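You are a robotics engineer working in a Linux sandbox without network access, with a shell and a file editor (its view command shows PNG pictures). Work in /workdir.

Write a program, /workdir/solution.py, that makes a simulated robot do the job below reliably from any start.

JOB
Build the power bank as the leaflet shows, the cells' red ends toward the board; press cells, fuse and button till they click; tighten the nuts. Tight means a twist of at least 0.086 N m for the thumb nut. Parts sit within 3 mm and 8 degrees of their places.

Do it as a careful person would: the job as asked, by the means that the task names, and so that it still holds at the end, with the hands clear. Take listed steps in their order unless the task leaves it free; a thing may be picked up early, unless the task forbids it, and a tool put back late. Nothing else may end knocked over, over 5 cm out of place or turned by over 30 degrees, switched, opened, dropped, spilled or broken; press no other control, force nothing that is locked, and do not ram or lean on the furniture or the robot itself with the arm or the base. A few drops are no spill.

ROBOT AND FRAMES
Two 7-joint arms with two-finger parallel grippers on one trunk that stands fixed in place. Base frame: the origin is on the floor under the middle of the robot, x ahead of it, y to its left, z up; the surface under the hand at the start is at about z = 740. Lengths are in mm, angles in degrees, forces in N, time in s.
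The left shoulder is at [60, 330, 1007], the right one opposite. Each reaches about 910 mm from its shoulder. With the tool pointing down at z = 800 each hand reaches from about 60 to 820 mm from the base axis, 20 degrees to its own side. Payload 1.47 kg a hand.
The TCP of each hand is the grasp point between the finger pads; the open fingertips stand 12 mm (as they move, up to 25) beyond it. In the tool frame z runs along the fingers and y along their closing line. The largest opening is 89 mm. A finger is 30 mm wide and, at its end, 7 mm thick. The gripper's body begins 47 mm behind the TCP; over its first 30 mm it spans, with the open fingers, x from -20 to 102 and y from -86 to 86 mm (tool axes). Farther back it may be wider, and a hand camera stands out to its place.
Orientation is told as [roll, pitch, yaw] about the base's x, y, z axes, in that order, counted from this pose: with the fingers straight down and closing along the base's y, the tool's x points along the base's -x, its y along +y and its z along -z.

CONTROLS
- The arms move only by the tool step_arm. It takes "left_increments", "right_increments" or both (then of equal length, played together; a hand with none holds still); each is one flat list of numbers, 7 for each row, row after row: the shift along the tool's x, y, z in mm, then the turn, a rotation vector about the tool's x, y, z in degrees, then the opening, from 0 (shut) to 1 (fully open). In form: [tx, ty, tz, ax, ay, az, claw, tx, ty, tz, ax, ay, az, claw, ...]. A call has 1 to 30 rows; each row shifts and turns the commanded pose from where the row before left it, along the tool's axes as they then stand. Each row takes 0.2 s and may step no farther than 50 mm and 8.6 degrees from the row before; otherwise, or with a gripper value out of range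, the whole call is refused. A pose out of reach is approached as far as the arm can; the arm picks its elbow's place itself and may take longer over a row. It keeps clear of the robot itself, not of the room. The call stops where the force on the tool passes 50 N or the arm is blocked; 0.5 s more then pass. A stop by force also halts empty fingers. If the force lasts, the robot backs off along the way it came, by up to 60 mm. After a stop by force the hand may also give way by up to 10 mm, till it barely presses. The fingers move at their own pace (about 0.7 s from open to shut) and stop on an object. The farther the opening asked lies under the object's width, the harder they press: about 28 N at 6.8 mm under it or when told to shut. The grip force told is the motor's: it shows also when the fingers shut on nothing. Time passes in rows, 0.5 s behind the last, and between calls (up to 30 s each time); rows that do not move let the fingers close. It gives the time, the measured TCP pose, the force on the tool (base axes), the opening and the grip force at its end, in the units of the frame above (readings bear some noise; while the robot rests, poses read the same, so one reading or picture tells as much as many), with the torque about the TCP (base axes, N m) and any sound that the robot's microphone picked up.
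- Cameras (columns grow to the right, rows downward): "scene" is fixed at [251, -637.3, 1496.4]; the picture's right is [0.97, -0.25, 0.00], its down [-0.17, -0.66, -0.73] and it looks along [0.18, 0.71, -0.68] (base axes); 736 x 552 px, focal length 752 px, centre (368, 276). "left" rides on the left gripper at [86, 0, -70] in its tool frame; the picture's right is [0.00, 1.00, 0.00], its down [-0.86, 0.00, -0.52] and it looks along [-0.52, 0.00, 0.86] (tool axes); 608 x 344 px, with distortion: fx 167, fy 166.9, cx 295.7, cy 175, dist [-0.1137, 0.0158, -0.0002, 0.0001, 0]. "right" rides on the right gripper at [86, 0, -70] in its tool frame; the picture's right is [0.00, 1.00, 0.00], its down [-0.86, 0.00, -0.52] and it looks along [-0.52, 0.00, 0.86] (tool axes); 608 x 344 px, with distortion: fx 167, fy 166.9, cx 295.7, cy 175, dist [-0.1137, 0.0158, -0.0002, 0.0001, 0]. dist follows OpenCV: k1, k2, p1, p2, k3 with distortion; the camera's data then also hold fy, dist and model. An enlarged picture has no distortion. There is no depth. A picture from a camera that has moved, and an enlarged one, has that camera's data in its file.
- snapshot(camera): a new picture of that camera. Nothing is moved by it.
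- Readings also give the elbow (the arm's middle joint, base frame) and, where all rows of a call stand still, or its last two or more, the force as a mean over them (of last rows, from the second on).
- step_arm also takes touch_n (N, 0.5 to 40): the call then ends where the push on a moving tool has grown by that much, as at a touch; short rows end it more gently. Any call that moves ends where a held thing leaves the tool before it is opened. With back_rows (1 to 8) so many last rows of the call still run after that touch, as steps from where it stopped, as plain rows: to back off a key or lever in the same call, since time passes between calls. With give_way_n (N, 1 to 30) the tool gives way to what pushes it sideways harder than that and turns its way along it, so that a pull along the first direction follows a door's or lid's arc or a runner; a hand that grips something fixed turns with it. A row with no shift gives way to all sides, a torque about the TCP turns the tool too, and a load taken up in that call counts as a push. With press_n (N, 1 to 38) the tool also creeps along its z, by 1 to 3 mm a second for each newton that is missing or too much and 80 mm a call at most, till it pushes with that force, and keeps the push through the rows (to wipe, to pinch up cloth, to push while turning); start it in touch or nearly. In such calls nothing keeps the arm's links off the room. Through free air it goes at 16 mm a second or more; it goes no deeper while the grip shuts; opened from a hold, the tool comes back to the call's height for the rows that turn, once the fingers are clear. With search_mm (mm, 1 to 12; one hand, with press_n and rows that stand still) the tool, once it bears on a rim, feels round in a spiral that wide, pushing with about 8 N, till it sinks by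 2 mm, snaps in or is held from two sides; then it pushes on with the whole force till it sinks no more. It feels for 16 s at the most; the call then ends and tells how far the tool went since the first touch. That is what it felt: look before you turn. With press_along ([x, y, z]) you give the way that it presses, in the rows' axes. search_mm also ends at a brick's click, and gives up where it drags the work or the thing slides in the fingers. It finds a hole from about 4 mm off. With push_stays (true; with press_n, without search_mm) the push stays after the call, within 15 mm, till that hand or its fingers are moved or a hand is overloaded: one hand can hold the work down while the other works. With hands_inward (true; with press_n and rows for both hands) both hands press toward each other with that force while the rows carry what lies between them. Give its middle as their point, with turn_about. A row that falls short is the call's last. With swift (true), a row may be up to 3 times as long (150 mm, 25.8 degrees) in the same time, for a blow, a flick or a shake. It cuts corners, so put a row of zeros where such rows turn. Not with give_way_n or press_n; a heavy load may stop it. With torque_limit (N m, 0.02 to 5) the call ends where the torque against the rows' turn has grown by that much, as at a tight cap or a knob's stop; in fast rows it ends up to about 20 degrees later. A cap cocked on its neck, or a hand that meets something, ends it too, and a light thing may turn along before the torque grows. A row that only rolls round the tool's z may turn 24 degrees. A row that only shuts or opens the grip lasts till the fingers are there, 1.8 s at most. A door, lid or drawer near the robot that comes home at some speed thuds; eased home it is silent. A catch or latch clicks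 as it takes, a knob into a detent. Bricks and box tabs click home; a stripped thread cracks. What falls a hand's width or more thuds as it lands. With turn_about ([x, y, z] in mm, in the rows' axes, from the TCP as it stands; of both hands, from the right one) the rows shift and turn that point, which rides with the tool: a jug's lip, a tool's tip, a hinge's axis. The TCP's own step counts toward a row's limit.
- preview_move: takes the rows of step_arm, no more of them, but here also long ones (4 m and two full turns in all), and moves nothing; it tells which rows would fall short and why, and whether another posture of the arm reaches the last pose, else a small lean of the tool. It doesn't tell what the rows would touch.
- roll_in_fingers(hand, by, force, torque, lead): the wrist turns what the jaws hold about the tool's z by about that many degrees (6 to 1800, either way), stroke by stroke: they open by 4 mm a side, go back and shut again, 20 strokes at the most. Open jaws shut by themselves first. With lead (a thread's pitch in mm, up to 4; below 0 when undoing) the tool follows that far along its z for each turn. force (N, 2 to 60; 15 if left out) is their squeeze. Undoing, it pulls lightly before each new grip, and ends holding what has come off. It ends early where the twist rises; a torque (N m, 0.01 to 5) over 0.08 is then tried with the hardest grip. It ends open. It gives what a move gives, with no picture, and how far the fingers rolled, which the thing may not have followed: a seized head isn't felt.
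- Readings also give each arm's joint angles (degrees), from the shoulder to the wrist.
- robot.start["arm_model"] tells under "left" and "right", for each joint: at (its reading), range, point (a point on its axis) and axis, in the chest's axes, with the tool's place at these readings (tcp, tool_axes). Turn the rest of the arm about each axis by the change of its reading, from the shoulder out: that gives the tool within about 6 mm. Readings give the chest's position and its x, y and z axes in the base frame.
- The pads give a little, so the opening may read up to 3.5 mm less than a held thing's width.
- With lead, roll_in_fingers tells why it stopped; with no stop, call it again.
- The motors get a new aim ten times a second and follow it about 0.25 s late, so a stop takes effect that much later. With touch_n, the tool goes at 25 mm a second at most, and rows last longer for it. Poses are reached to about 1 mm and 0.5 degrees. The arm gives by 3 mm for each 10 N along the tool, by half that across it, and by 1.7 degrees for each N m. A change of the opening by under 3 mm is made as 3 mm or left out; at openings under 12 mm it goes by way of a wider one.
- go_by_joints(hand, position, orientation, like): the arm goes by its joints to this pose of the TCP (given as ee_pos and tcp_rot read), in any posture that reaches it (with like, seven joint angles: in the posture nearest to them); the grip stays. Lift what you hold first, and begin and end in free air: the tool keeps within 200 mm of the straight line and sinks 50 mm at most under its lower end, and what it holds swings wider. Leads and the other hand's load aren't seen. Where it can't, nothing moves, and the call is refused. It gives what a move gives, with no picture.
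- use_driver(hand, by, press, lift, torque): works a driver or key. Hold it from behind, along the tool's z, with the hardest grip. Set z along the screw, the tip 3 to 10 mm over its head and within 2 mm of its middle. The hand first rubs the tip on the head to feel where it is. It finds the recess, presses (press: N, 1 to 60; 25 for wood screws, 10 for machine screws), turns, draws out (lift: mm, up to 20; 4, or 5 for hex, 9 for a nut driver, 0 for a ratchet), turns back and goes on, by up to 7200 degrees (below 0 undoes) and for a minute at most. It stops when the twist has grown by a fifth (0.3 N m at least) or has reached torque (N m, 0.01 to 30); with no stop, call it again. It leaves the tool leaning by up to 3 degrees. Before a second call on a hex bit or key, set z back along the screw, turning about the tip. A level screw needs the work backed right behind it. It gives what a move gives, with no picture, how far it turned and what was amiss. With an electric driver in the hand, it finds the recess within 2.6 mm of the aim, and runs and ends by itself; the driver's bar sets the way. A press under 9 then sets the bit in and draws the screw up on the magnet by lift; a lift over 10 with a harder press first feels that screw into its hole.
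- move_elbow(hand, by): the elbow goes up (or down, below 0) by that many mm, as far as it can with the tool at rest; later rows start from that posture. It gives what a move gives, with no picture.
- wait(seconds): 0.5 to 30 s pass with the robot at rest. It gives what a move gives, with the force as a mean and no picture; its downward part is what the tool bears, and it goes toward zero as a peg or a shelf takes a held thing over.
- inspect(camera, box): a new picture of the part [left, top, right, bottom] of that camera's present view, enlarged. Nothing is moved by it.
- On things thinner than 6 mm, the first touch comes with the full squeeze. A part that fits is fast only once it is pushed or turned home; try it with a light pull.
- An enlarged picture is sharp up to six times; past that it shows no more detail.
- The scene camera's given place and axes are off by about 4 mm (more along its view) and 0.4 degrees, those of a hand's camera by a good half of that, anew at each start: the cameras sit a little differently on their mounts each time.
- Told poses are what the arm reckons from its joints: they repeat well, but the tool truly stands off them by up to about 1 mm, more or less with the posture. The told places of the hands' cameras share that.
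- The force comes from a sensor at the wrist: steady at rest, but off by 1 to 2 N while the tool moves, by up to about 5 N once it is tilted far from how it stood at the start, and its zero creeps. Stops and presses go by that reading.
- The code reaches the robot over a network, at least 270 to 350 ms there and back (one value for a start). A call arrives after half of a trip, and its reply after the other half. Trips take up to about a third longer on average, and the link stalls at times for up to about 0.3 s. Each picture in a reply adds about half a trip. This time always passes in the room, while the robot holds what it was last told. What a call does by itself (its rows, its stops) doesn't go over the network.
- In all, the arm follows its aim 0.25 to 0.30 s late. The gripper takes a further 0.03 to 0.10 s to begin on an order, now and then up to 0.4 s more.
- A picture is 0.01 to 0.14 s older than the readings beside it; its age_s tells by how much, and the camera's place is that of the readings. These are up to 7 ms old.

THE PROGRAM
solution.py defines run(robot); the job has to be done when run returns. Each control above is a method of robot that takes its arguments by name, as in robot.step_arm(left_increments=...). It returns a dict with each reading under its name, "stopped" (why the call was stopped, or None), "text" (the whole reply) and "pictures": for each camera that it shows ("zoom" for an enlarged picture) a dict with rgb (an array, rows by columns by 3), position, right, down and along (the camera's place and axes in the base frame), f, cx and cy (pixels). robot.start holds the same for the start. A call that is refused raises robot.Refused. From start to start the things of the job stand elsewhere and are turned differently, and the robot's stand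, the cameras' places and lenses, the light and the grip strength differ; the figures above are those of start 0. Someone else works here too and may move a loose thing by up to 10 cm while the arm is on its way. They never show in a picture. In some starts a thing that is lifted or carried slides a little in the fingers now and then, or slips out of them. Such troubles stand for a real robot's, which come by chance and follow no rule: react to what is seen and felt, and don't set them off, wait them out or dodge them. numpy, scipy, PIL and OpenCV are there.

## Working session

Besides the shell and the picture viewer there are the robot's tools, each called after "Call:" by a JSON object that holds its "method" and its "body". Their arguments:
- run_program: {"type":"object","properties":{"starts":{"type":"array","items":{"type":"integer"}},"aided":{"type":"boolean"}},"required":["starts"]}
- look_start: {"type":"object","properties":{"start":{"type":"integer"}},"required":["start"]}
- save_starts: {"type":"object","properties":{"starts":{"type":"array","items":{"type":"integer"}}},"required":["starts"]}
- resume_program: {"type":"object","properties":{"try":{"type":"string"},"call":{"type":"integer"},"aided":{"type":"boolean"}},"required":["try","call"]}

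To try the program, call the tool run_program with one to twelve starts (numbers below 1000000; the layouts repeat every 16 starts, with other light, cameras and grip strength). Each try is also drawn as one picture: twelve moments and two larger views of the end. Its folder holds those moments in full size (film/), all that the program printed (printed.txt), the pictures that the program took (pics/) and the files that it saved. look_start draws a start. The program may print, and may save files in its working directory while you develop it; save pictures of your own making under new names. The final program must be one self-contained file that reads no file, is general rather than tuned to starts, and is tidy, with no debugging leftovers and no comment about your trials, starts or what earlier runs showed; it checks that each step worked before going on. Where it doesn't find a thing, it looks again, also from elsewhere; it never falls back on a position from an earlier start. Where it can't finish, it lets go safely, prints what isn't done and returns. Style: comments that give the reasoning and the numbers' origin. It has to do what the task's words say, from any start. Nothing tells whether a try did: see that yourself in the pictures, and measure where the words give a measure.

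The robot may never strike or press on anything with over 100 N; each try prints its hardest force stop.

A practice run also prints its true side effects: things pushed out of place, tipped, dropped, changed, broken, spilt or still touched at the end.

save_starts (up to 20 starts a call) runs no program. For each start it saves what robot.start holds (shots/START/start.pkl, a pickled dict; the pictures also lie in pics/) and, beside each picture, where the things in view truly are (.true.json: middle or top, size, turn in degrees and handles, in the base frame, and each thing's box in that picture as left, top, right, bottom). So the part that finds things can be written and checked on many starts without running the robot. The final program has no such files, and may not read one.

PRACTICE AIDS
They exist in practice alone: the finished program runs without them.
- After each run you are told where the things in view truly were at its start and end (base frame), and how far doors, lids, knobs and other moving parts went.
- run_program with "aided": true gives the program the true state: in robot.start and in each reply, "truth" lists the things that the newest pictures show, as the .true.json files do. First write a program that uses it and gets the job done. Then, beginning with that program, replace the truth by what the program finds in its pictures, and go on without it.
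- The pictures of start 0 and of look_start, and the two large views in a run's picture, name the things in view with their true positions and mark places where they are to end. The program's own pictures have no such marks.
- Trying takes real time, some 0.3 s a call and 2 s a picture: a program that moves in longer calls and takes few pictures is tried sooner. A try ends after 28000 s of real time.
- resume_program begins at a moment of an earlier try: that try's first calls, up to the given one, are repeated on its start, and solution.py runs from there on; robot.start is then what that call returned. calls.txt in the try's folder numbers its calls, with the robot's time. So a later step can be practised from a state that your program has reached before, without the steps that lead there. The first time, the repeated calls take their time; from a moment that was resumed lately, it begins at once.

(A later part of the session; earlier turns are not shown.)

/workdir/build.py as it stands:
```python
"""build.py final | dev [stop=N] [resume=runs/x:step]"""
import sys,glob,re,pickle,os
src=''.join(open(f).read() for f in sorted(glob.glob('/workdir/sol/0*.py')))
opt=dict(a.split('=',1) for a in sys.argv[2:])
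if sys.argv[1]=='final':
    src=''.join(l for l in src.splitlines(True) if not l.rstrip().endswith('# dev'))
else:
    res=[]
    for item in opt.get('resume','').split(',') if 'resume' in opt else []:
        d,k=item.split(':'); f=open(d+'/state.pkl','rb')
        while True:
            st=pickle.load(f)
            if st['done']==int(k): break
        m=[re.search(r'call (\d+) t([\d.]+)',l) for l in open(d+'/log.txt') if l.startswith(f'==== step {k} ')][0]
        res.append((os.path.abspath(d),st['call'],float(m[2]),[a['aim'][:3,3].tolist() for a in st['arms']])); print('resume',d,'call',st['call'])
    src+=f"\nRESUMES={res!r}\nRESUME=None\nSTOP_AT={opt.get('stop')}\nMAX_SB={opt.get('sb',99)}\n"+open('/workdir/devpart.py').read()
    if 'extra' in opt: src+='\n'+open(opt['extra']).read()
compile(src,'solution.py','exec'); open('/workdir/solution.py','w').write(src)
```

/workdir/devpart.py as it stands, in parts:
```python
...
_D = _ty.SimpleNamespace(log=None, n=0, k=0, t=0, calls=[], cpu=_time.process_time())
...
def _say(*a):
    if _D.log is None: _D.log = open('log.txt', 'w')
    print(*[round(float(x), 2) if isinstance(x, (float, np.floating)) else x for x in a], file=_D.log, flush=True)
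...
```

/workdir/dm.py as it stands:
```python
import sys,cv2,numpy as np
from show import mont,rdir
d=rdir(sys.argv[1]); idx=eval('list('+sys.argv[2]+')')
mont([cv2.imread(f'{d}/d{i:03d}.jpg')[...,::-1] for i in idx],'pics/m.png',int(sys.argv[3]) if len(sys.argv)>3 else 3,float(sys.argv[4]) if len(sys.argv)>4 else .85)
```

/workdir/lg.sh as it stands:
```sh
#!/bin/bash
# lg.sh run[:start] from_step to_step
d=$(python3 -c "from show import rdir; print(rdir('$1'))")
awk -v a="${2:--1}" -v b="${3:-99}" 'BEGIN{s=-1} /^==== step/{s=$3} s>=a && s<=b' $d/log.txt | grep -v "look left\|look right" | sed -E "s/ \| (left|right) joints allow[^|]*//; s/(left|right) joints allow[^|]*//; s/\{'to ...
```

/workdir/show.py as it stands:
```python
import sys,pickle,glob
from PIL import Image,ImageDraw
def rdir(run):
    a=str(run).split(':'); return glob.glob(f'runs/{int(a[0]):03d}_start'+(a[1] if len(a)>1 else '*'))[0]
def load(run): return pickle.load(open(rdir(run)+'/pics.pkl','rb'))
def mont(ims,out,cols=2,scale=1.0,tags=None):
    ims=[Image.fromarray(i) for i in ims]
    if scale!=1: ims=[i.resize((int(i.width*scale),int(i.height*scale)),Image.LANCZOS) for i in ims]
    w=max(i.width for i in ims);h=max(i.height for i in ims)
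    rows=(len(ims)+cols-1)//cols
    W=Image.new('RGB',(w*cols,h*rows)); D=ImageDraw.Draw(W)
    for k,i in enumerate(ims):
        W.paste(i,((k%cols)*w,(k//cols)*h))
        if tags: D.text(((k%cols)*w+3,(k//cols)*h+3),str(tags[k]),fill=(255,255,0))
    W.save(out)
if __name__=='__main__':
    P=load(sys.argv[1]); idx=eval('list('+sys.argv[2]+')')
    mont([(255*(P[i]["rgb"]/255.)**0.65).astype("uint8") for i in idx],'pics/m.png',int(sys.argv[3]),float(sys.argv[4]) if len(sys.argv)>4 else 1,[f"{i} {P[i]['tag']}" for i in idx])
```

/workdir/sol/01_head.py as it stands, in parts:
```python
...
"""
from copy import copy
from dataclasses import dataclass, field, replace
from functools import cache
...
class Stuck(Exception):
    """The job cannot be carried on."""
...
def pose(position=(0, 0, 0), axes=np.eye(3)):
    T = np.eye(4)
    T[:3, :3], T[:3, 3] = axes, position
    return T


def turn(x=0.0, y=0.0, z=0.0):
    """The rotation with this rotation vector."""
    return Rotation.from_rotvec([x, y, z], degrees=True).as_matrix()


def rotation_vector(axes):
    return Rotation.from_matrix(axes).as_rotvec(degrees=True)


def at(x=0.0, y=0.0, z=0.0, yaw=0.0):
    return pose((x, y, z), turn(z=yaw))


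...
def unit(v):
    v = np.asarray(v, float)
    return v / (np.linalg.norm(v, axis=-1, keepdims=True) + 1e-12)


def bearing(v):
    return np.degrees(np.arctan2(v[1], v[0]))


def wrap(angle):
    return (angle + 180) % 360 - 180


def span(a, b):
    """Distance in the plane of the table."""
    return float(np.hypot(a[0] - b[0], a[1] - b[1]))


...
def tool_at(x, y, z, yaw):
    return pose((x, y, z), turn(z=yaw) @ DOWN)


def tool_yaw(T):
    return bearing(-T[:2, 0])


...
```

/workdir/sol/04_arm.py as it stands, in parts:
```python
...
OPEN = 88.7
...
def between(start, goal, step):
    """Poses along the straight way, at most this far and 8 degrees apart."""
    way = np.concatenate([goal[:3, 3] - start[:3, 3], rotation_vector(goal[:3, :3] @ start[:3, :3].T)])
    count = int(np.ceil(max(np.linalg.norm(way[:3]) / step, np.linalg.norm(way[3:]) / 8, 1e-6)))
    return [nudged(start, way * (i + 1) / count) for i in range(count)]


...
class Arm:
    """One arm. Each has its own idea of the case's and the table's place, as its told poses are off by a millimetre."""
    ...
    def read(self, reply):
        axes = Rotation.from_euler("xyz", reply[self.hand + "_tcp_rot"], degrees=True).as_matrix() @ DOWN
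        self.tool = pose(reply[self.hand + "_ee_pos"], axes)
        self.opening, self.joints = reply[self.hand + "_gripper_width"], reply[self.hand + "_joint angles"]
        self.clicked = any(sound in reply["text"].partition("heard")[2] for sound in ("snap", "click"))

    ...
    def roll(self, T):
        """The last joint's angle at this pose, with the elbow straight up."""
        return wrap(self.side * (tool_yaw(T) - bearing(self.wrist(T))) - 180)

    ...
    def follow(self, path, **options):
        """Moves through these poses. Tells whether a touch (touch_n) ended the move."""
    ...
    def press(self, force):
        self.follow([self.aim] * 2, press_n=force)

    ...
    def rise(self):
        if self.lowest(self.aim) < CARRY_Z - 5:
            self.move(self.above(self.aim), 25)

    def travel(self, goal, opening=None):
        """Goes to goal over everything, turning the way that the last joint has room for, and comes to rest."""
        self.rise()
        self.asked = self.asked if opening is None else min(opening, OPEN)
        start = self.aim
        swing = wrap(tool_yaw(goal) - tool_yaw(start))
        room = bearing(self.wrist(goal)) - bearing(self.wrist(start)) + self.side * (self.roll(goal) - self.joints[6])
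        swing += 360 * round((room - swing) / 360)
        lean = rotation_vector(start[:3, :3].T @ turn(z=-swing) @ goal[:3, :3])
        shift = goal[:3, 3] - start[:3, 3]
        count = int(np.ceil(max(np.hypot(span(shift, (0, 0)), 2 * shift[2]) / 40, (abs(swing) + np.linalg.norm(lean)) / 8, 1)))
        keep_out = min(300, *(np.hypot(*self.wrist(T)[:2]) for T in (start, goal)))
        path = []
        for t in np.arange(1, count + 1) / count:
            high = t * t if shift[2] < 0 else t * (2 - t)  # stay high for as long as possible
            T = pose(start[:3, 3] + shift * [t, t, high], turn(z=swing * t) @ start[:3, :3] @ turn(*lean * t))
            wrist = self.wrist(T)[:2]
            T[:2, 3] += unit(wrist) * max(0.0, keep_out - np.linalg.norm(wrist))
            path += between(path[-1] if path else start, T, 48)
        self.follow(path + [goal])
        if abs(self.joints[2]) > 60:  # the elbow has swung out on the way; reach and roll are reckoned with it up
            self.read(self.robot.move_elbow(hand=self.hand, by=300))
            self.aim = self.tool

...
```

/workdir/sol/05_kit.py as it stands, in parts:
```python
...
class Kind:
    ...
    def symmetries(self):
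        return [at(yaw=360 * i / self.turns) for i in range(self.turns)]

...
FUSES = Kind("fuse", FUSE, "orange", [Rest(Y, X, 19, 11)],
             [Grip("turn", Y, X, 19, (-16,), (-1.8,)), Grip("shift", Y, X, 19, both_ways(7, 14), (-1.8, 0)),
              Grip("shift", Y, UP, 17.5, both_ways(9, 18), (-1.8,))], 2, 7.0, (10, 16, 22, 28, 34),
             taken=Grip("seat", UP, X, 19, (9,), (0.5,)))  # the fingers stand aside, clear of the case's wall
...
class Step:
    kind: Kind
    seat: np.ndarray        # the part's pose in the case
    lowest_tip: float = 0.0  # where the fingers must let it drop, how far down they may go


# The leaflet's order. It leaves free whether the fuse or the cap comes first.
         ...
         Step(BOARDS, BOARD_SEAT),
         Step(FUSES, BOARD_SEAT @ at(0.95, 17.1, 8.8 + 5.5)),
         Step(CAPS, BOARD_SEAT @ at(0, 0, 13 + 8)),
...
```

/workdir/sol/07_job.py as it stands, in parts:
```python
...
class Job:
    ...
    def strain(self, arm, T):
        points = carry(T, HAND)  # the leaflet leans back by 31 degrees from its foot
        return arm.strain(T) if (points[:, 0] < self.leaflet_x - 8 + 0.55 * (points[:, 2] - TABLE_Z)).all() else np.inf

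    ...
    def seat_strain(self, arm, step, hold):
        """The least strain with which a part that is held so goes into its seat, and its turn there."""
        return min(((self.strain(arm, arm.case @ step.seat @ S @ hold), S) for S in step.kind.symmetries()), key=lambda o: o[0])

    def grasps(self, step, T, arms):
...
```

Call:
{"method": "resume_program", "body": {"try": "runs/022_start3", "call": 293, "aided": true}}

```text
start 3: the program crashed; ended at 717 s after 44 calls; force stops 0; side effects: pb fuse is still touched; picture: runs/023_start3/film.png
truly, at the start (base frame, mm): contact plate middle [278.0, 35.0, 755.0], turned -90.0 degrees; contact plate middle [278.0, -5.0, 755.0], turned -90.0 degrees; contact plate middle [278.0, -45.0, 755.0], turned -90.0 degrees; cell clamp middle [224.0, 167.0, 744.0], turned -142.0 degrees; cell clamp middle [591.0, -187.0, 744.0], turned 66.0 degrees; circuit board middle [336.0, -274.0, 750.0], turned -107.0 degrees; clear cover middle [523.0, -45.0, 756.0], turned -90.0 degrees; blue cell middle [242.0, 84.0, 749.0], turned 176.0 degrees; blue cell middle [258.0, 154.0, 749.0], turned -110.0 degrees; blue cell middle [545.0, 131.0, 749.0], turned -69.0 degrees; blue cell middle [597.0, -97.0, 749.0], turned 39.0 degrees; orange fuse middle [329.0, -58.0, 743.0], turned -177.0 degrees; red button cap middle [329.0, -173.0, 746.0], turned -107.0 degrees; thumb nut middle [481.0, -47.0, 745.0], turned -143.0 degrees; thumb nut middle [290.0, -197.0, 745.0], turned 12.0 degrees; thumb nut middle [217.0, 14.0, 745.0], turned -157.0 degrees
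truly, at the end (base frame, mm): contact plate middle [408.0, 50.0, 762.0], turned -90.0 degrees; contact plate middle [407.0, -90.0, 762.0], turned -90.0 degrees; contact plate middle [408.0, -20.0, 762.0], turned -90.0 degrees; cell clamp middle [407.0, 15.0, 772.0], turned 90.0 degrees; cell clamp middle [407.0, -55.0, 772.0], turned -90.0 degrees; circuit board middle [407.0, -119.0, 764.0], turned -90.0 degrees; clear cover middle [523.0, -45.0, 756.0], turned -90.0 degrees; blue cell middle [397.0, -55.0, 759.0], turned -90.0 degrees; blue cell middle [419.0, 15.0, 759.0], turned -90.0 degrees; blue cell middle [419.0, -55.0, 759.0], turned -90.0 degrees; blue cell middle [397.0, 15.0, 759.0], turned -90.0 degrees; orange fuse middle [293.0, -494.0, 972.0], turned -125.0 degrees; red button cap middle [329.0, -173.0, 746.0], turned -107.0 degrees; thumb nut middle [481.0, -47.0, 745.0], turned -143.0 degrees; thumb nut middle [290.0, -197.0, 745.0], turned 12.0 degrees; thumb nut middle [217.0, 14.0, 745.0], turned -157.0 degrees
Stopped: exp. Not done: fuse, button cap, cover, thumb nut, thumb nut, thumb nut, thumb nut.
Traceback (most recent call last):
  File "solution.py", line 1704, in run
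    arm.park()
    ~~~~~~~~^^
  File "solution.py", line 805, in park
    self.read(self.robot.go_by_joints(hand=self.hand, position=goal[:3, 3].tolist(),
              ~~~~~~~~~~~~~~~~~~~~~~~^^^^^^^^^^^^^^^^^^^^^^^^^^^^^^^^^^^^^^^^^^^^^^^
  File "solution.py", line 1759, in call
    r = getattr(s._r, name)(**kw); _D.n += 1; s._dump(r); _D.t = r.get('time', _D.t)
Refused: it found no way there; nothing moved
```

```bash
cd /workdir && W=420 ./lg.sh 23:3 10 10 | cut -c1-420
```

```text
==== step 10 fuse call 293 t637.6 cpu 1
#294 t642.8 l 9  [284.7 18.8 854.8] [0.0 -0.1 119.8] F [-0.2 -0.5 0.0] w 89.0 J3 -25 J7 -3 
#296 t645.0 l 4  [328.7 -56.1 855.3] [0.0 -0.1 119.9] F [0.0 -0.2 0.0] w 89.0 J3 -24 J7 -9 
  @ spot fuse [ 340.88   -2.93  742.22    3.86 -125.45 -125.52] 0.63 [d001]
  @ spot fuse [ 340.88   -2.93  742.22    3.86 -125.45 -125.52] 0.63 [d002]
  @ plan left turn 0.48 28.0 [341.87 -18.91 765.65] 93.53 
#298 t649.2 l 5  [342.6 -18.4 824.3] [0.0 -0.1 93.6] F [0.1 0.0 -0.2] w 27.5 J3 -27 J7 -41 
  @ measure [ 341.13   -2.97  742.59    3.26 -125.72 -125.88] 0.54 [d003]
  @ last word [ 341.15   -2.97  742.6     3.26 -125.71 -125.89] 
  @ plan left turn 0.4 28.0 [341.96 -18.98 766.02] 92.94 
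#300 t652.4 l 1  [342.3 -18.7 820.4] [0.0 0.0 92.9] F [0.2 -0.3 -0.4] w 27.5 J3 -27 J7 -42 
#301 t656.2 l 15 T3 [341.9 -18.9 765.6] [0.0 0.0 93.0] F [0.0 -0.1 -0.2] w 27.5 J3 -23 J7 -46 
#302 t657.5 l 1  [341.9 -19.0 765.8] [0.0 0.0 93.0] F [-0.2 -0.3 -0.1] w 18.9 J3 -23 J7 -46 
#303 t659.2 l 4  [341.7 -19.3 825.9] [0.0 0.0 93.0] F [-0.2 -0.2 -0.3] w 18.9 J3 -25 J7 -41 
#304 t665.9 l 29  [482.9 27.1 864.4] [-0.6 -44.9 -89.8] F [0.4 -1.9 -0.9] w 18.9 J3 -40 J7 56 
#305 t671.4 r 23  [481.7 -82.5 903.6] [-0.9 45.0 -90.6] F [2.5 1.5 -1.2] w 31.4 J3 -94 J7 -86 
#306 t673.2 r move_elbow {'by': 300} [481.7 -82.7 904.0] [-0.7 45.0 -90.6] F [2.3 1.7 -1.8] w 31.4 J3 -117 J7 -114 right hand out of reach approached as far as the arm can: row 1
#308 t675.4 r 4  [482.7 -26.6 898.2] [-0.8 45.0 -90.6] F [2.6 1.3 -1.2] w 31.4 J3 -117 J7 -108 
  @ offered [ 0.07 -0.28  0.75  0.52  0.25  0.29] 0.76 [d004]
  @ offered [d005]
#310 t677.2 r 1  [482.5 -20.9 892.8] [0.0 44.5 -90.1] F [2.7 1.7 -1.1] w 31.4 J3 -118 J7 -107 
#311 t679.5 r 7 T3 [482.7 -13.0 884.6] [0.0 44.5 -90.1] F [2.6 1.4 -1.2] w 31.4 J3 -118 J7 -107 
#312 t681.0 r 1  [483.0 -13.1 884.7] [0.1 44.5 -90.1] F [3.2 1.4 -1.6] w 18.9 J3 -118 J7 -107 
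#313 t682.2 l 1  [483.2 27.8 864.4] [-0.6 -44.9 -89.9] F [0.6 -1.6 -0.8] w 31.4 J3 -40 J7 56 
#314 t683.5 l 2  [482.5 69.9 907.1] [-0.3 -45.0 -90.0] F [0.4 -1.9 -1.2] w 30.7 J3 -44 J7 61 
#315 t687.3 l 14  [299.1 499.5 999.9] [0.0 -0.1 -144.9] F [0.3 -0.5 -0.3] w 31.4 J3 -44 J7 36 
#316 t691.8 r 18  [431.8 -121.8 836.4] [0.0 0.0 179.8] F [0.5 0.9 -0.9] w 18.9 J3 -117 J7 38 
#317 t693.0 r move_elbow {'by': 300} [431.8 -121.8 836.5] [0.0 0.0 179.9] F [0.5 0.6 -0.8] w 18.9 J3 -117 J7 38 right hand out of reach approached as far as the arm can: row 1
  @ in hand [  -8.65   -0.     26.09 -127.28  127.28   -0.  ] [  -8.8    -0.26   27.43 -127.26  127.26   -0.07] 0.83 [d006]
  @ sight [ 406.56 -120.96  754.49   -0.03   -0.1   -89.65] 0.59 [0.14 0.02 0.18] [d007]
#319 t695.0 r 1  [432.6 -122.4 832.7] [0.0 0.0 -179.6] F [0.7 0.6 -0.8] w 18.9 J3 -117 J7 38 
#320 t699.1 r 20 T3 [433.4 -121.4 802.7] [0.0 0.1 -179.6] F [1.1 0.1 0.2] w 18.9 J3 -123 J7 46 | stopped in row 16 (right hand): TOUCH
  @ lowered 6.45 [ 1.   -0.55 -6.45] 
  @ truth touch [d8] [{'name': 'circuit board' 'centre': [408.0 -120.0 765.0] 'size': [45.0 47.0 20.0] 'yaw': -90.0 'tilt': 5 'foot_top_z': [752.0 777.0]} {'name': 'orange fuse' 'centre': [425.0 -121.0 772.0] 'size': [19.0 5.0 17.0] 'yaw': -90.0 'tilt': 1 'foot_top_z': [763.0 781.0]}]
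#322 t700.8 r 2 {'press_n': 5} [433.7 -121.5 802.4] [0.0 0.3 -179.6] F [-0.3 -1.5 9.0] w 18.9 J3 -123 J7 46 
  @ truth 5 [d9] [{'name': 'circuit board' 'centre': [408.0 -120.0 765.0] 'size': [45.0 47.0 20.0] 'yaw': -90.0 'tilt': 7 'foot_top_z': [752.0 779.0]} {'name': 'orange fuse' 'centre': [425.0 -121.0 772.0] 'size': [19.0 5.0 17.0] 'yaw': -90.0 'tilt': 2 'foot_top_z': [763.0 781.0]}]
#324 t702.5 r 2 {'press_n': 10} [433.8 -121.4 802.3] [0.1 0.3 -179.6] F [-1.4 -2.4 12.2] w 18.9 J3 -123 J7 46 
  @ truth 10 [d10] [{'name': 'circuit board' 'centre': [408.0 -120.0 765.0] 'size': [45.0 47.0 20.0] 'yaw': -90.0 'tilt': 7 'foot_top_z': [751.0 779.0]} {'name': 'orange fuse' 'centre': [425.0 -121.0 772.0] 'size': [19.0 5.0 17.0] 'yaw': -90.0 'tilt': 2 'foot_top_z': [763.0 781.0]}]
#326 t704.3 r 2 {'press_n': 16} [434.1 -121.1 802.0] [0.1 0.3 -179.5] F [-3.5 -3.7 17.9] w 18.9 J3 -123 J7 46 
  @ truth 16 [d11] [{'name': 'circuit board' 'centre': [409.0 -120.0 765.0] 'size': [45.0 47.0 20.0] 'yaw': -90.0 'tilt': 8 'foot_top_z': [751.0 779.0]} {'name': 'orange fuse' 'centre': [425.0 -121.0 772.0] 'size': [19.0 5.0 17.0] 'yaw': -90.0 'tilt': 2 'foot_top_z': [763.0 781.0]}]
#328 t706.1 r 2 {'press_n': 22} [434.5 -120.8 801.9] [0.1 0.4 -179.5] F [-3.5 -3.6 22.2] w 18.9 J3 -123 J7 46 
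  @ truth 22 [d12] [{'name': 'circuit board' 'centre': [409.0 -120.0 765.0] 'size': [45.0 47.0 20.0] 'yaw': -90.0 'tilt': 8 'foot_top_z': [751.0 779.0]} {'name': 'orange fuse' 'centre': [426.0 -120.0 772.0] 'size': [19.0 5.0 17.0] 'yaw': -90.0 'tilt': 2 'foot_top_z': [763.0 781.0]}]
#330 t708.0 r 2 {'press_n': 30} [434.5 -120.8 801.9] [0.2 0.3 -179.4] F [-7.1 -6.3 31.3] w 18.9 J3 -123 J7 46 
  @ truth 30 [d13] [{'name': 'circuit board' 'centre': [409.0 -120.0 765.0] 'size': [45.0 47.0 20.0] 'yaw': -90.0 'tilt': 8 'foot_top_z': [751.0 779.0]} {'name': 'orange fuse' 'centre': [426.0 -120.0 772.0] 'size': [19.0 5.0 17.0] 'yaw': -90.0 'tilt': 2 'foot_top_z': [763.0 780.0]}]
#332 t709.8 r 2 {'press_n': 2} [433.1 -121.9 803.0] [-0.1 0.2 -179.7] F [2.2 1.0 0.7] w 18.9 J3 -122 J7 46 
  @ truth eased [d14] [{'name': 'circuit board' 'centre': [407.0 -119.0 764.0] 'size': [45.0 47.0 20.0] 'yaw': -90.0 'tilt': 2 'foot_top_z': [753.0 775.0]} {'name': 'orange fuse' 'centre': [424.0 -121.0 773.0] 'size': [19.0 5.0 17.0] 'yaw': -90.0 'tilt': 2 'foot_top_z': [764.0 782.0]}]
#334 t711.7 r 2  [432.8 -121.0 837.8] [0.0 0.0 -179.6] F [0.9 0.3 -0.8] w 18.9 J3 -113 J7 38 
#335 t715.4 r 14  [299.7 -499.1 1002.8] [0.4 0.3 145.0] F [0.7 0.5 -0.7] w 18.9 J3 -156 J7 -16 
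#336 t716.6 r move_elbow {'by': 300} [300.0 -498.6 1002.7] [0.4 0.2 145.0] F [1.0 0.5 -0.6] w 18.9 J3 -161 J7 -12 right hand out of reach approached as far as the arm can: row 1
```

```bash
cd /workdir && python3 dm.py 23:3 '[6,7,8,13]' 2 1.3
```

```text
(no output)
```

View /workdir/pics/m.png

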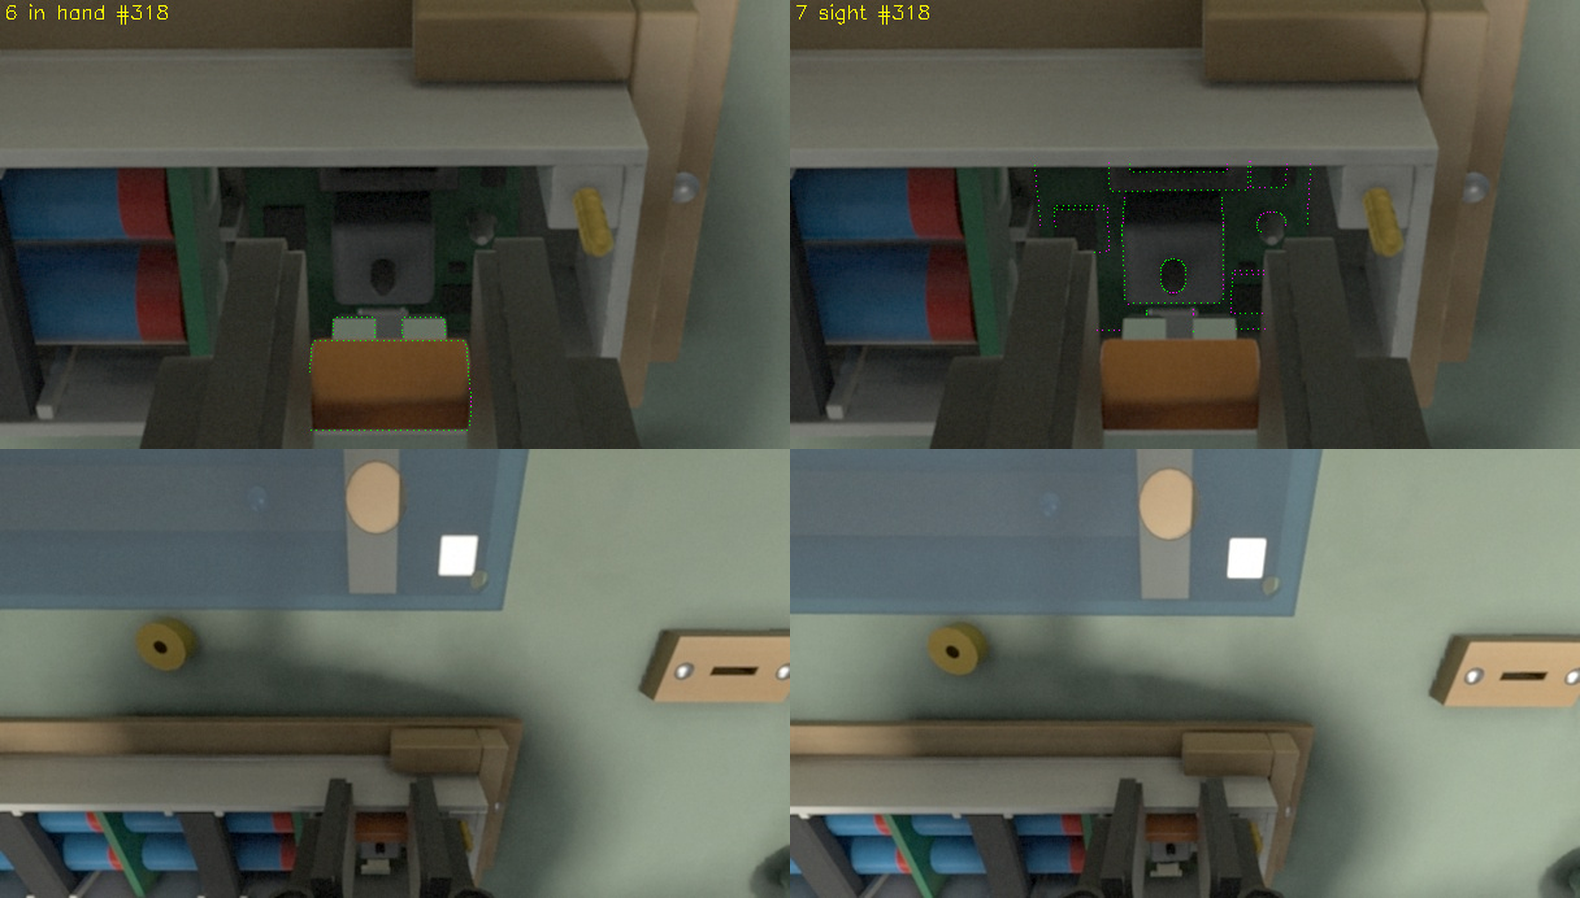

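```bash
cd /workdir && cat > rp.py <<'EOF'
import pickle,sys,numpy as np
from show import rdir
def replies(run):
    f=open(rdir(run)+'/replies.pkl','rb'); out=[]
    while True:
        try: out.append(pickle.load(f))
        except EOFError: return out
if __name__=='__main__':
    R=replies(sys.argv[1]); h=sys.argv[2]; last=None
    for i,r in enumerate(R):
        if h+'_ee_pos' in r:
            p=np.array(r[h+'_ee_pos'])
            if last is None or np.linalg.norm(p-last)>15 or 'elbow' in r['text'][-200:]:
                print(i,r['time'],r[h+'_ee_pos'],r[h+'_tcp_rot'],r[h+'_joint angles'],r[h+'_elbow']); last=p
EOF
python3 rp.py 23:3 right; python3 -c "
import pickle,numpy as np
s=pickle.load(open('shots/0/start.pkl','rb'))
for j in s['arm_model']['right']['joints'] if 'joints' in s['arm_model']['right'] else s['arm_model']['right']: print(j)
"
```

```text
0 637.6 [300.9, -500.0, 999.8] [0.2, -0.2, 145.2] [-3.8, -40.4, -24.6, 142.9, -16.3, 75.6, 16.0] [-93.9, -341.9, 1261.0]
5 649.2 [300.9, -500.1, 999.8] [0.2, -0.2, 145.2] [-3.8, -40.3, -24.6, 142.9, -16.3, 75.6, 16.0] [-93.9, -341.8, 1261.2]
7 652.4 [300.8, -500.0, 999.8] [0.2, -0.2, 145.2] [-3.8, -40.4, -24.6, 142.9, -16.3, 75.6, 15.9] [-93.9, -341.8, 1261.2]
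8 656.2 [300.9, -500.1, 999.8] [0.2, -0.2, 145.2] [-3.8, -40.4, -24.6, 142.9, -16.3, 75.6, 15.9] [-93.9, -341.8, 1261.2]
9 657.5 [300.9, -500.1, 999.8] [0.2, -0.2, 145.2] [-3.8, -40.4, -24.6, 142.9, -16.3, 75.6, 15.9] [-93.9, -341.8, 1261.2]
10 659.2 [300.9, -500.1, 999.8] [0.2, -0.2, 145.2] [-3.8, -40.3, -24.6, 142.9, -16.3, 75.6, 15.9] [-93.9, -341.8, 1261.2]
11 665.9 [300.8, -500.1, 999.8] [0.2, -0.2, 145.2] [-3.8, -40.3, -24.6, 142.9, -16.3, 75.6, 15.9] [-93.9, -341.8, 1261.2]
12 671.4 [481.7, -82.5, 903.6] [-0.9, 45.0, -90.6] [113.9, -37.0, -93.5, 135.9, 13.2, 28.8, -85.7] [180.0, -471.9, 1239.0]
13 673.2 [481.7, -82.7, 904.0] [-0.7, 45.0, -90.6] [134.6, -8.9, -117.2, 132.1, 54.9, 44.6, -114.4] [142.0, -345.8, 1293.1]
15 675.4 [482.7, -26.6, 898.2] [-0.8, 45.0, -90.6] [143.9, -16.1, -117.4, 129.5, 51.6, 34.8, -107.9] [172.0, -353.7, 1282.0]
17 677.2 [482.5, -20.9, 892.8] [0.0, 44.5, -90.1] [145.4, -17.3, -117.6, 129.6, 50.8, 32.4, -107.4] [177.0, -354.2, 1280.0]
18 679.5 [482.7, -13.0, 884.6] [0.0, 44.5, -90.1] [147.4, -19.8, -118.2, 129.4, 49.7, 29.7, -106.9] [188.1, -357.0, 1273.9]
19 681.0 [483.0, -13.1, 884.7] [0.1, 44.5, -90.1] [147.4, -19.8, -118.2, 129.4, 49.7, 29.7, -106.9] [188.1, -357.0, 1273.9]
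20 682.2 [482.7, -13.0, 884.6] [0.0, 44.5, -90.1] [147.4, -19.8, -118.2, 129.4, 49.7, 29.7, -106.9] [188.1, -357.0, 1273.9]
23 691.8 [431.8, -121.8, 836.4] [0.0, 0.0, 179.8] [145.9, -8.2, -116.6, 136.3, -11.2, 40.6, 37.7] [140.2, -328.0, 1294.1]
24 693.0 [431.8, -121.8, 836.5] [0.0, 0.0, 179.9] [145.8, -8.1, -116.6, 136.3, -11.2, 40.5, 37.7] [140.0, -326.9, 1294.0]
26 695.0 [432.6, -122.4, 832.7] [0.0, 0.0, -179.6] [146.3, -9.2, -117.2, 136.3, -12.7, 40.1, 38.2] [144.9, -330.1, 1292.1]
27 699.1 [433.4, -121.4, 802.7] [0.0, 0.1, -179.6] [151.2, -16.0, -122.9, 136.6, -22.7, 36.7, 45.5] [176.0, -343.0, 1280.9]
33 709.8 [433.1, -121.9, 803.0] [-0.1, 0.2, -179.7] [150.4, -16.0, -122.2, 136.8, -22.9, 36.6, 45.6] [174.8, -344.0, 1281.0]
34 711.7 [432.8, -121.0, 837.8] [0.0, 0.0, -179.6] [142.8, -9.2, -113.4, 135.9, -12.9, 41.1, 38.5] [143.0, -332.0, 1293.0]
35 715.4 [299.7, -499.1, 1002.8] [0.4, 0.3, 145.0] [114.7, 41.0, -156.3, 143.0, 15.4, 75.6, -15.7] [14.0, -180.1, 1260.2]
36 716.6 [300.0, -498.6, 1002.7] [0.4, 0.2, 145.0] [121.1, 39.4, -161.0, 143.2, 12.0, 74.6, -12.2] [-2.1, -195.0, 1265.0]
at
range
point
axis
slides
tcp
tool_axes
```

```bash
cd /workdir && python3 -c "
import pickle,numpy as np
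s=pickle.load(open('shots/0/start.pkl','rb'))
for h in ('right','left'):
  for k,v in s['arm_model'][h].items(): print(h,k,np.round(np.array(v,float),2).tolist())
"; python3 rp.py 22:3 right | cut -c1-170 | awk 'NR%2==0' | head -40
```

```text
right at [37.45, -11.37, 1.48, 111.4, 0.28, 79.98, -141.11]
right range [[-175.0, 175.0], [-116.0, 118.0], [-175.0, 175.0], [-3.0, 181.0], [-175.0, 175.0], [-95.0, 178.0], [-175.0, 175.0]]
right point [[60.0, -330.0, 0.0], [60.0, -330.0, 0.0], [14.1, -365.1, 287.2], [54.2, -332.8, 297.6], [327.1, -112.4, 314.3], [327.1, -112.4, 314.3], [386.3, -64.8, 217.3]]
right axis [[0.0, 0.0, 1.0], [-0.61, 0.79, 0.0], [-0.16, -0.12, 0.98], [-0.63, 0.78, -0.01], [0.77, 0.62, -0.17], [-0.63, 0.78, -0.0], [0.0, -0.0, -1.0]]
right slides [0.0, 0.0, 0.0, 0.0, 0.0, 0.0, 0.0]
right tcp [386.3, -64.8, 67.5]
right tool_axes [[-1.0, 0.0, -0.0], [0.0, 1.0, -0.0], [0.0, -0.0, -1.0]]
left at [81.8, -46.92, -44.98, 123.85, -31.1, 92.57, -134.15]
left range [[-175.0, 175.0], [-116.0, 118.0], [-175.0, 175.0], [-3.0, 181.0], [-175.0, 175.0], [-95.0, 178.0], [-175.0, 175.0]]
left point [[60.0, 330.0, 0.0], [60.0, 330.0, 0.0], [29.5, 541.8, 200.1], [69.8, 522.0, 227.3], [334.8, 307.0, 310.1], [334.8, 307.0, 310.1], [388.0, 252.2, 213.4]]
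left axis [[0.0, 0.0, -1.0], [0.99, 0.14, 0.0], [0.1, -0.72, -0.68], [0.63, 0.58, -0.52], [-0.7, 0.72, -0.05], [0.72, 0.7, -0.0], [-0.0, 0.0, 1.0]]
left slides [0.0, 0.0, 0.0, 0.0, 0.0, 0.0, 0.0]
left tcp [388.3, 251.7, 63.6]
left tool_axes [[-1.0, -0.0, -0.0], [-0.0, 1.0, -0.0], [0.0, -0.0, -1.0]]
2 212.6 [199.2, 11.5, 855.1] [-0.2, 0.1, -119.8] [76.9, -9.2, -9.3, 147.1, -1.9, 41.9, 9.0] [69.0, -327.9, 1305.0]
6 220.5 [240.4, 82.7, 824.6] [0.0, 0.1, 176.9] [77.7, 9.3, -11.3, 131.7, 2.7, 39.2, 67.5] [91.0, -237.0, 1288.0]
9 227.0 [240.5, 82.3, 771.1] [0.3, 0.5, 177.0] [80.4, 16.9, -13.5, 132.8, 6.6, 31.0, 64.9] [94.0, -200.0, 1272.0]
11 229.9 [239.9, 82.1, 832.7] [0.1, 0.7, 176.7] [81.1, 8.1, -14.6, 131.8, 2.2, 40.2, 68.4] [87.0, -240.9, 1290.1]
14 235.6 [396.5, -57.2, 826.7] [0.1, 0.7, -89.8] [57.1, 6.0, -18.1, 135.9, 3.8, 38.0, -54.2] [117.0, -270.9, 1292.9]
17 241.8 [396.1, -57.3, 805.2] [0.0, 0.5, -89.8] [60.7, 9.4, -21.5, 136.4, 6.8, 34.7, -56.4] [124.0, -256.0, 1288.1]
20 246.6 [396.3, -56.2, 791.5] [0.0, -0.1, -89.8] [60.4, 11.8, -20.8, 136.1, 7.5, 33.2, -56.5] [129.8, -245.1, 1283.9]
23 250.4 [396.4, -57.1, 823.8] [0.0, -0.1, -89.7] [60.5, 6.9, -21.4, 135.4, 3.9, 38.3, -54.0] [118.0, -266.0, 1292.0]
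26 255.0 [480.6, 73.6, 854.6] [-0.2, -0.2, -134.8] [63.2, 30.3, -23.2, 97.4, 14.2, 55.4, -10.5] [164.1, -170.2, 1236.1]
30 263.7 [553.6, 105.4, 824.1] [-0.1, 0.0, -68.5] [47.4, 46.1, -8.9, 73.9, 7.4, 60.6, -74.0] [233.1, -153.9, 1173.0]
34 270.3 [553.3, 105.4, 824.4] [-0.1, 0.3, -68.9] [46.8, 45.9, -8.1, 74.2, 7.1, 60.4, -73.5] [233.9, -155.0, 1174.0]
37 275.2 [553.1, 105.7, 824.3] [-0.1, 0.3, -68.9] [46.8, 45.9, -8.1, 74.2, 7.1, 60.4, -73.5] [234.0, -155.0, 1173.0]
39 282.3 [553.5, 133.2, 764.9] [-0.2, 0.3, -158.8] [56.5, 57.2, -21.7, 67.5, 21.4, 58.8, 11.8] [227.0, -112.8, 1125.1]
41 285.8 [553.1, 132.4, 826.3] [-0.1, 0.1, -158.8] [57.5, 52.5, -24.2, 65.7, 21.0, 65.7, 12.1] [219.1, -121.1, 1146.9]
43 293.1 [292.0, -109.4, 766.2] [0.1, 0.0, -98.9] [70.2, -2.0, -27.2, 159.8, -2.6, 21.9, -35.7] [94.9, -304.0, 1300.9]
45 295.8 [291.8, -109.8, 824.4] [0.2, 0.2, -98.9] [66.7, -15.3, -24.7, 158.2, -10.9, 36.0, -29.5] [68.1, -366.9, 1301.9]
47 304.4 [301.0, -500.3, 999.5] [0.2, -0.3, 145.3] [8.5, -44.6, -33.4, 142.2, -23.3, 78.7, 23.1] [-108.9, -383.8, 1246.0]
51 312.5 [301.1, -500.0, 999.5] [0.2, -0.3, 145.3] [8.5, -44.6, -33.4, 142.2, -23.3, 78.7, 23.1] [-108.0, -384.1, 1245.9]
55 320.2 [301.1, -500.0, 999.5] [0.2, -0.3, 145.3] [8.5, -44.6, -33.4, 142.2, -23.3, 78.7, 23.1] [-108.0, -384.1, 1245.9]
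57 325.0 [301.1, -500.0, 999.5] [0.2, -0.3, 145.3] [8.5, -44.6, -33.4, 142.2, -23.3, 78.7, 23.1] [-108.0, -384.1, 1245.9]
61 332.3 [301.1, -500.0, 999.5] [0.2, -0.3, 145.3] [8.5, -44.6, -33.4, 142.2, -23.3, 78.7, 23.1] [-108.0, -384.1, 1245.9]
63 334.8 [301.1, -500.0, 999.5] [0.2, -0.3, 145.3] [8.5, -44.6, -33.4, 142.2, -23.3, 78.7, 23.1] [-108.0, -384.1, 1245.9]
65 338.3 [301.1, -500.0, 999.5] [0.2, -0.3, 145.3] [8.5, -44.6, -33.4, 142.2, -23.3, 78.7, 23.1] [-108.0, -384.1, 1245.9]
68 342.1 [301.1, -500.0, 999.5] [0.2, -0.3, 145.3] [8.5, -44.6, -33.4, 142.2, -23.3, 78.7, 23.1] [-108.0, -384.1, 1245.9]
73 349.0 [301.0, -500.1, 999.5] [0.2, -0.3, 145.3] [8.5, -44.7, -33.3, 142.2, -23.3, 78.6, 23.1] [-109.0, -384.1, 1246.1]
77 358.5 [301.1, -500.0, 999.5] [0.2, -0.3, 145.3] [8.5, -44.6, -33.3, 142.2, -23.3, 78.7, 23.1] [-107.9, -383.9, 1246.0]
79 363.2 [301.1, -500.0, 999.5] [0.2, -0.3, 145.3] [8.5, -44.6, -33.3, 142.2, -23.3, 78.7, 23.1] [-107.9, -383.9, 1246.0]
81 371.9 [301.1, -500.0, 999.5] [0.2, -0.3, 145.3] [8.5, -44.6, -33.3, 142.2, -23.3, 78.7, 23.1] [-107.9, -383.9, 1246.0]
84 378.0 [301.1, -500.0, 999.5] [0.2, -0.3, 145.3] [8.5, -44.6, -33.3, 142.2, -23.3, 78.6, 23.0] [-107.9, -383.9, 1246.0]
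86 380.3 [301.1, -500.0, 999.5] [0.2, -0.3, 145.3] [8.5, -44.6, -33.3, 142.2, -23.3, 78.6, 23.0] [-107.9, -383.9, 1246.0]
88 382.6 [301.1, -500.0, 999.5] [0.2, -0.3, 145.3] [8.5, -44.6, -33.3, 142.2, -23.3, 78.6, 23.0] [-107.9, -383.9, 1246.0]
92 389.0 [301.1, -500.0, 999.5] [0.2, -0.3, 145.3] [8.5, -44.6, -33.3, 142.2, -23.3, 78.6, 23.0] [-107.9, -383.9, 1246.0]
98 402.1 [259.7, 158.0, 854.4] [-0.2, 0.1, -105.1] [67.2, 18.4, 0.5, 112.8, 0.0, 48.8, -7.2] [115.0, -198.0, 1268.1]
102 412.0 [257.5, 152.8, 820.4] [-0.1, 0.1, 160.4] [77.8, 21.2, -10.5, 115.6, 5.4, 43.6, 83.7] [102.0, -181.0, 1262.1]
104 417.7 [257.6, 153.2, 766.4] [-0.2, 0.1, 159.9] [78.6, 27.7, -11.1, 116.5, 8.5, 36.4, 81.9] [106.0, -154.1, 1243.0]
106 423.7 [289.7, -109.9, 826.4] [0.0, -0.1, -80.1] [64.3, -15.5, -21.9, 158.2, -9.7, 36.7, -49.0] [63.9, -366.9, 1302.1]
108 429.0 [290.1, -109.8, 767.0] [-0.1, 0.0, -79.7] [66.3, -2.3, -23.1, 159.9, -2.3, 22.3, -54.9] [94.2, -305.1, 1301.9]
110 435.0 [298.8, -501.1, 998.9] [0.0, -0.4, 144.7] [1.3, -42.1, -28.8, 142.7, -19.2, 76.9, 19.1] [-101.8, -359.1, 1254.9]
115 447.3 [299.1, -500.7, 998.8] [0.0, -0.5, 144.8] [1.4, -42.1, -28.7, 142.7, -19.2, 76.9, 19.0] [-101.2, -359.0, 1255.0]
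119 454.9 [299.1, -500.7, 998.8] [0.0, -0.5, 144.8] [1.4, -42.1, -28.7, 142.7, -19.2, 76.9, 19.1] [-101.2, -359.0, 1255.0]
```

```bash
cd /workdir && python3 - <<'EOF'
def sub(f,a,b,n=1):
    s=open(f).read(); assert s.count(a)>=1,(f,a); open(f,'w').write(s.replace(a,b,n))
s=open('sol/04_arm.py').read()
a=s.index("    def travel(self")
s=s[:a]+'''    def glide(self, goal):
        """Goes to goal in an arc, turning the way that the last joint has room for, and comes to rest."""
        start = self.aim
        swing = wrap(tool_yaw(goal) - tool_yaw(start))
        room = bearing(self.wrist(goal)) - bearing(self.wrist(start)) + self.side * (self.roll(goal) - self.joints[6])
        swing += 360 * round((room - swing) / 360)
        lean = rotation_vector(start[:3, :3].T @ turn(z=-swing) @ goal[:3, :3])
        shift = goal[:3, 3] - start[:3, 3]
        count = np.ceil(max(np.linalg.norm(shift * [1, 1, 2]) / 40, (abs(swing) + np.linalg.norm(lean)) / 8, 1))
        keep_out = min(300, *(np.hypot(*self.wrist(T)[:2]) for T in (start, goal)))
        path = []
        for t in np.arange(1, count + 1) / count:
            high = t * t if shift[2] < 0 else t * (2 - t)  # stay high for as long as possible
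            T = pose(start[:3, 3] + shift * [t, t, high], turn(z=swing * t) @ start[:3, :3] @ turn(*lean * t))
            wrist = self.wrist(T)[:2]
            T[:2, 3] += unit(wrist) * max(0.0, keep_out - np.linalg.norm(wrist))
            path += between(path[-1] if path else start, T, 48)
        self.follow(path + [goal])

    def untwist(self):
        """While the upper arm stands upright, the first and third joints are in line and drift against each other,
        which costs reach. In that same posture they can be set back without the hand straying far."""
        self.glide(tool_at(460, self.shoulder[1], 980, 180))
        with suppress(self.robot.Refused):
            self.read(self.robot.go_by_joints(hand=self.hand, position=self.aim[:3, 3].tolist(),
                                              orientation=[0, 0, 180], like=[0, 0, 0, 115, 0, 65, 0]))
            self.aim = self.tool

    def travel(self, goal, opening=None):
        """Goes to goal over everything on the bench."""
        self.rise()
        self.asked = self.asked if opening is None else min(opening, OPEN)
        if abs(self.joints[2]) > 55 and span(goal[:3, 3], self.aim[:3, 3]) > 30:
            self.untwist()
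        self.glide(goal)

    def park(self):
        """Beside the robot and high up, out of the other arm's way."""
        if not self.parked:
            self.travel(tool_at(300, 500 * self.side, 1000, 180 + 35 * self.side))
            self.parked = True


'''
open('sol/04_arm.py','w').write(s)
sub('sol/01_head.py',"from copy import copy\n","from contextlib import suppress\nfrom copy import copy\n")
sub('sol/05_kit.py',"""    lowest_tip: float = 0.0  # where the fingers must let it drop, how far down they may go
""","""    lowest_tip: float = 0.0  # where the fingers must let it drop, how far down they may go
    widest: float = np.inf   # how far from the case's middle line the fingers may stand without meeting its wall
""")
sub('sol/05_kit.py',"at(0.95, 17.1, 8.8 + 5.5)),","at(0.95, 17.1, 8.8 + 5.5), widest=12),")
sub('sol/07_job.py',"""        return min(((self.strain(arm, arm.case @ step.seat @ S @ hold), S) for S in step.kind.symmetries()), key=lambda o: o[0])
""","""        tools = [(step.seat @ S @ hold, S) for S in step.kind.symmetries()]
        return min(((self.strain(arm, arm.case @ T) if abs(T[0, 3]) < step.widest else np.inf, S) for T, S in tools),
                   key=lambda o: o[0])
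""")
EOF
cat > exp/fuse1.py <<'EOF'
def _truth(job, arm, tag):
    r = job.robot._r.inspect(camera=arm.hand, box=[220,150,370,260]); _D.n += 1
    _D.k += 1; cv2.imwrite(f'd{_D.k:03d}.jpg', (255*(r['pictures']['zoom']['rgb']/255.)**.5).astype(np.uint8)[..., ::-1])
    _say('  @ truth', tag, f'[d{_D.k}]', [(t['name'][:7], t['centre'], t['yaw'], t.get('tilt'), t['foot_top_z']) for t in r.get('truth', []) if 'fuse' in str(t) or 'board' in str(t)])
_click = Job.click
def click(self, arm, step):
    if step.kind is not FUSES: return _click(self, arm, step)
    _truth(self, arm, 'touch')
    arm.follow([arm.aim]*2, press_n=12, search_mm=3)
    _truth(self, arm, 'searched')
    for f in (16, 22, 30):
        if arm.clicked: break
        arm.press(f)
        _truth(self, arm, f)
    arm.press(2)
    _truth(self, arm, 'eased')
    raise Stuck('exp')
Job.click = click
def _follow(self, path, _f=Arm.follow, **o):
    try: return _f(self, path, **o)
    except Setback as e:
        if 'search_mm' not in o: raise
Arm.follow = _follow
EOF
python3 build.py dev sb=1 resume=runs/022_start3:10 extra=exp/fuse1.py
```

```text
resume runs/022_start3 call 293
```

Call:
{"method": "resume_program", "body": {"try": "runs/022_start3", "call": 293, "aided": true}}

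```text
start 3: the program ran to its end; ended at 731 s after 40 calls; force stops 0; side effects: pb fuse is still touched; picture: runs/024_start3/film.png
truly, at the start (base frame, mm): contact plate middle [278.0, 35.0, 755.0], turned -90.0 degrees; contact plate middle [278.0, -5.0, 755.0], turned -90.0 degrees; contact plate middle [278.0, -45.0, 755.0], turned -90.0 degrees; cell clamp middle [224.0, 167.0, 744.0], turned -142.0 degrees; cell clamp middle [591.0, -187.0, 744.0], turned 66.0 degrees; circuit board middle [336.0, -274.0, 750.0], turned -107.0 degrees; clear cover middle [523.0, -45.0, 756.0], turned -90.0 degrees; blue cell middle [242.0, 84.0, 749.0], turned 176.0 degrees; blue cell middle [258.0, 154.0, 749.0], turned -110.0 degrees; blue cell middle [545.0, 131.0, 749.0], turned -69.0 degrees; blue cell middle [597.0, -97.0, 749.0], turned 39.0 degrees; orange fuse middle [329.0, -58.0, 743.0], turned -177.0 degrees; red button cap middle [329.0, -173.0, 746.0], turned -107.0 degrees; thumb nut middle [481.0, -47.0, 745.0], turned -143.0 degrees; thumb nut middle [290.0, -197.0, 745.0], turned 12.0 degrees; thumb nut middle [217.0, 14.0, 745.0], turned -157.0 degrees
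truly, at the end (base frame, mm): contact plate middle [407.0, 50.0, 762.0], turned -90.0 degrees; contact plate middle [407.0, -90.0, 762.0], turned -90.0 degrees; contact plate middle [407.0, -20.0, 762.0], turned -90.0 degrees; cell clamp middle [407.0, 15.0, 772.0], turned 90.0 degrees; cell clamp middle [407.0, -55.0, 772.0], turned -90.0 degrees; circuit board middle [293.0, -495.0, 974.0], turned -125.0 degrees; clear cover middle [523.0, -45.0, 756.0], turned -90.0 degrees; blue cell middle [396.0, -55.0, 759.0], turned -90.0 degrees; blue cell middle [418.0, 15.0, 759.0], turned -90.0 degrees; blue cell middle [419.0, -55.0, 759.0], turned -90.0 degrees; blue cell middle [396.0, 15.0, 759.0], turned -90.0 degrees; orange fuse middle [307.0, -505.0, 974.0], turned -125.0 degrees; red button cap middle [329.0, -173.0, 746.0], turned -107.0 degrees; thumb nut middle [481.0, -47.0, 745.0], turned -143.0 degrees; thumb nut middle [290.0, -197.0, 745.0], turned 12.0 degrees; thumb nut middle [217.0, 14.0, 745.0], turned -157.0 degrees
Stopped: exp. Not done: fuse, button cap, cover, thumb nut, thumb nut, thumb nut, thumb nut.
```

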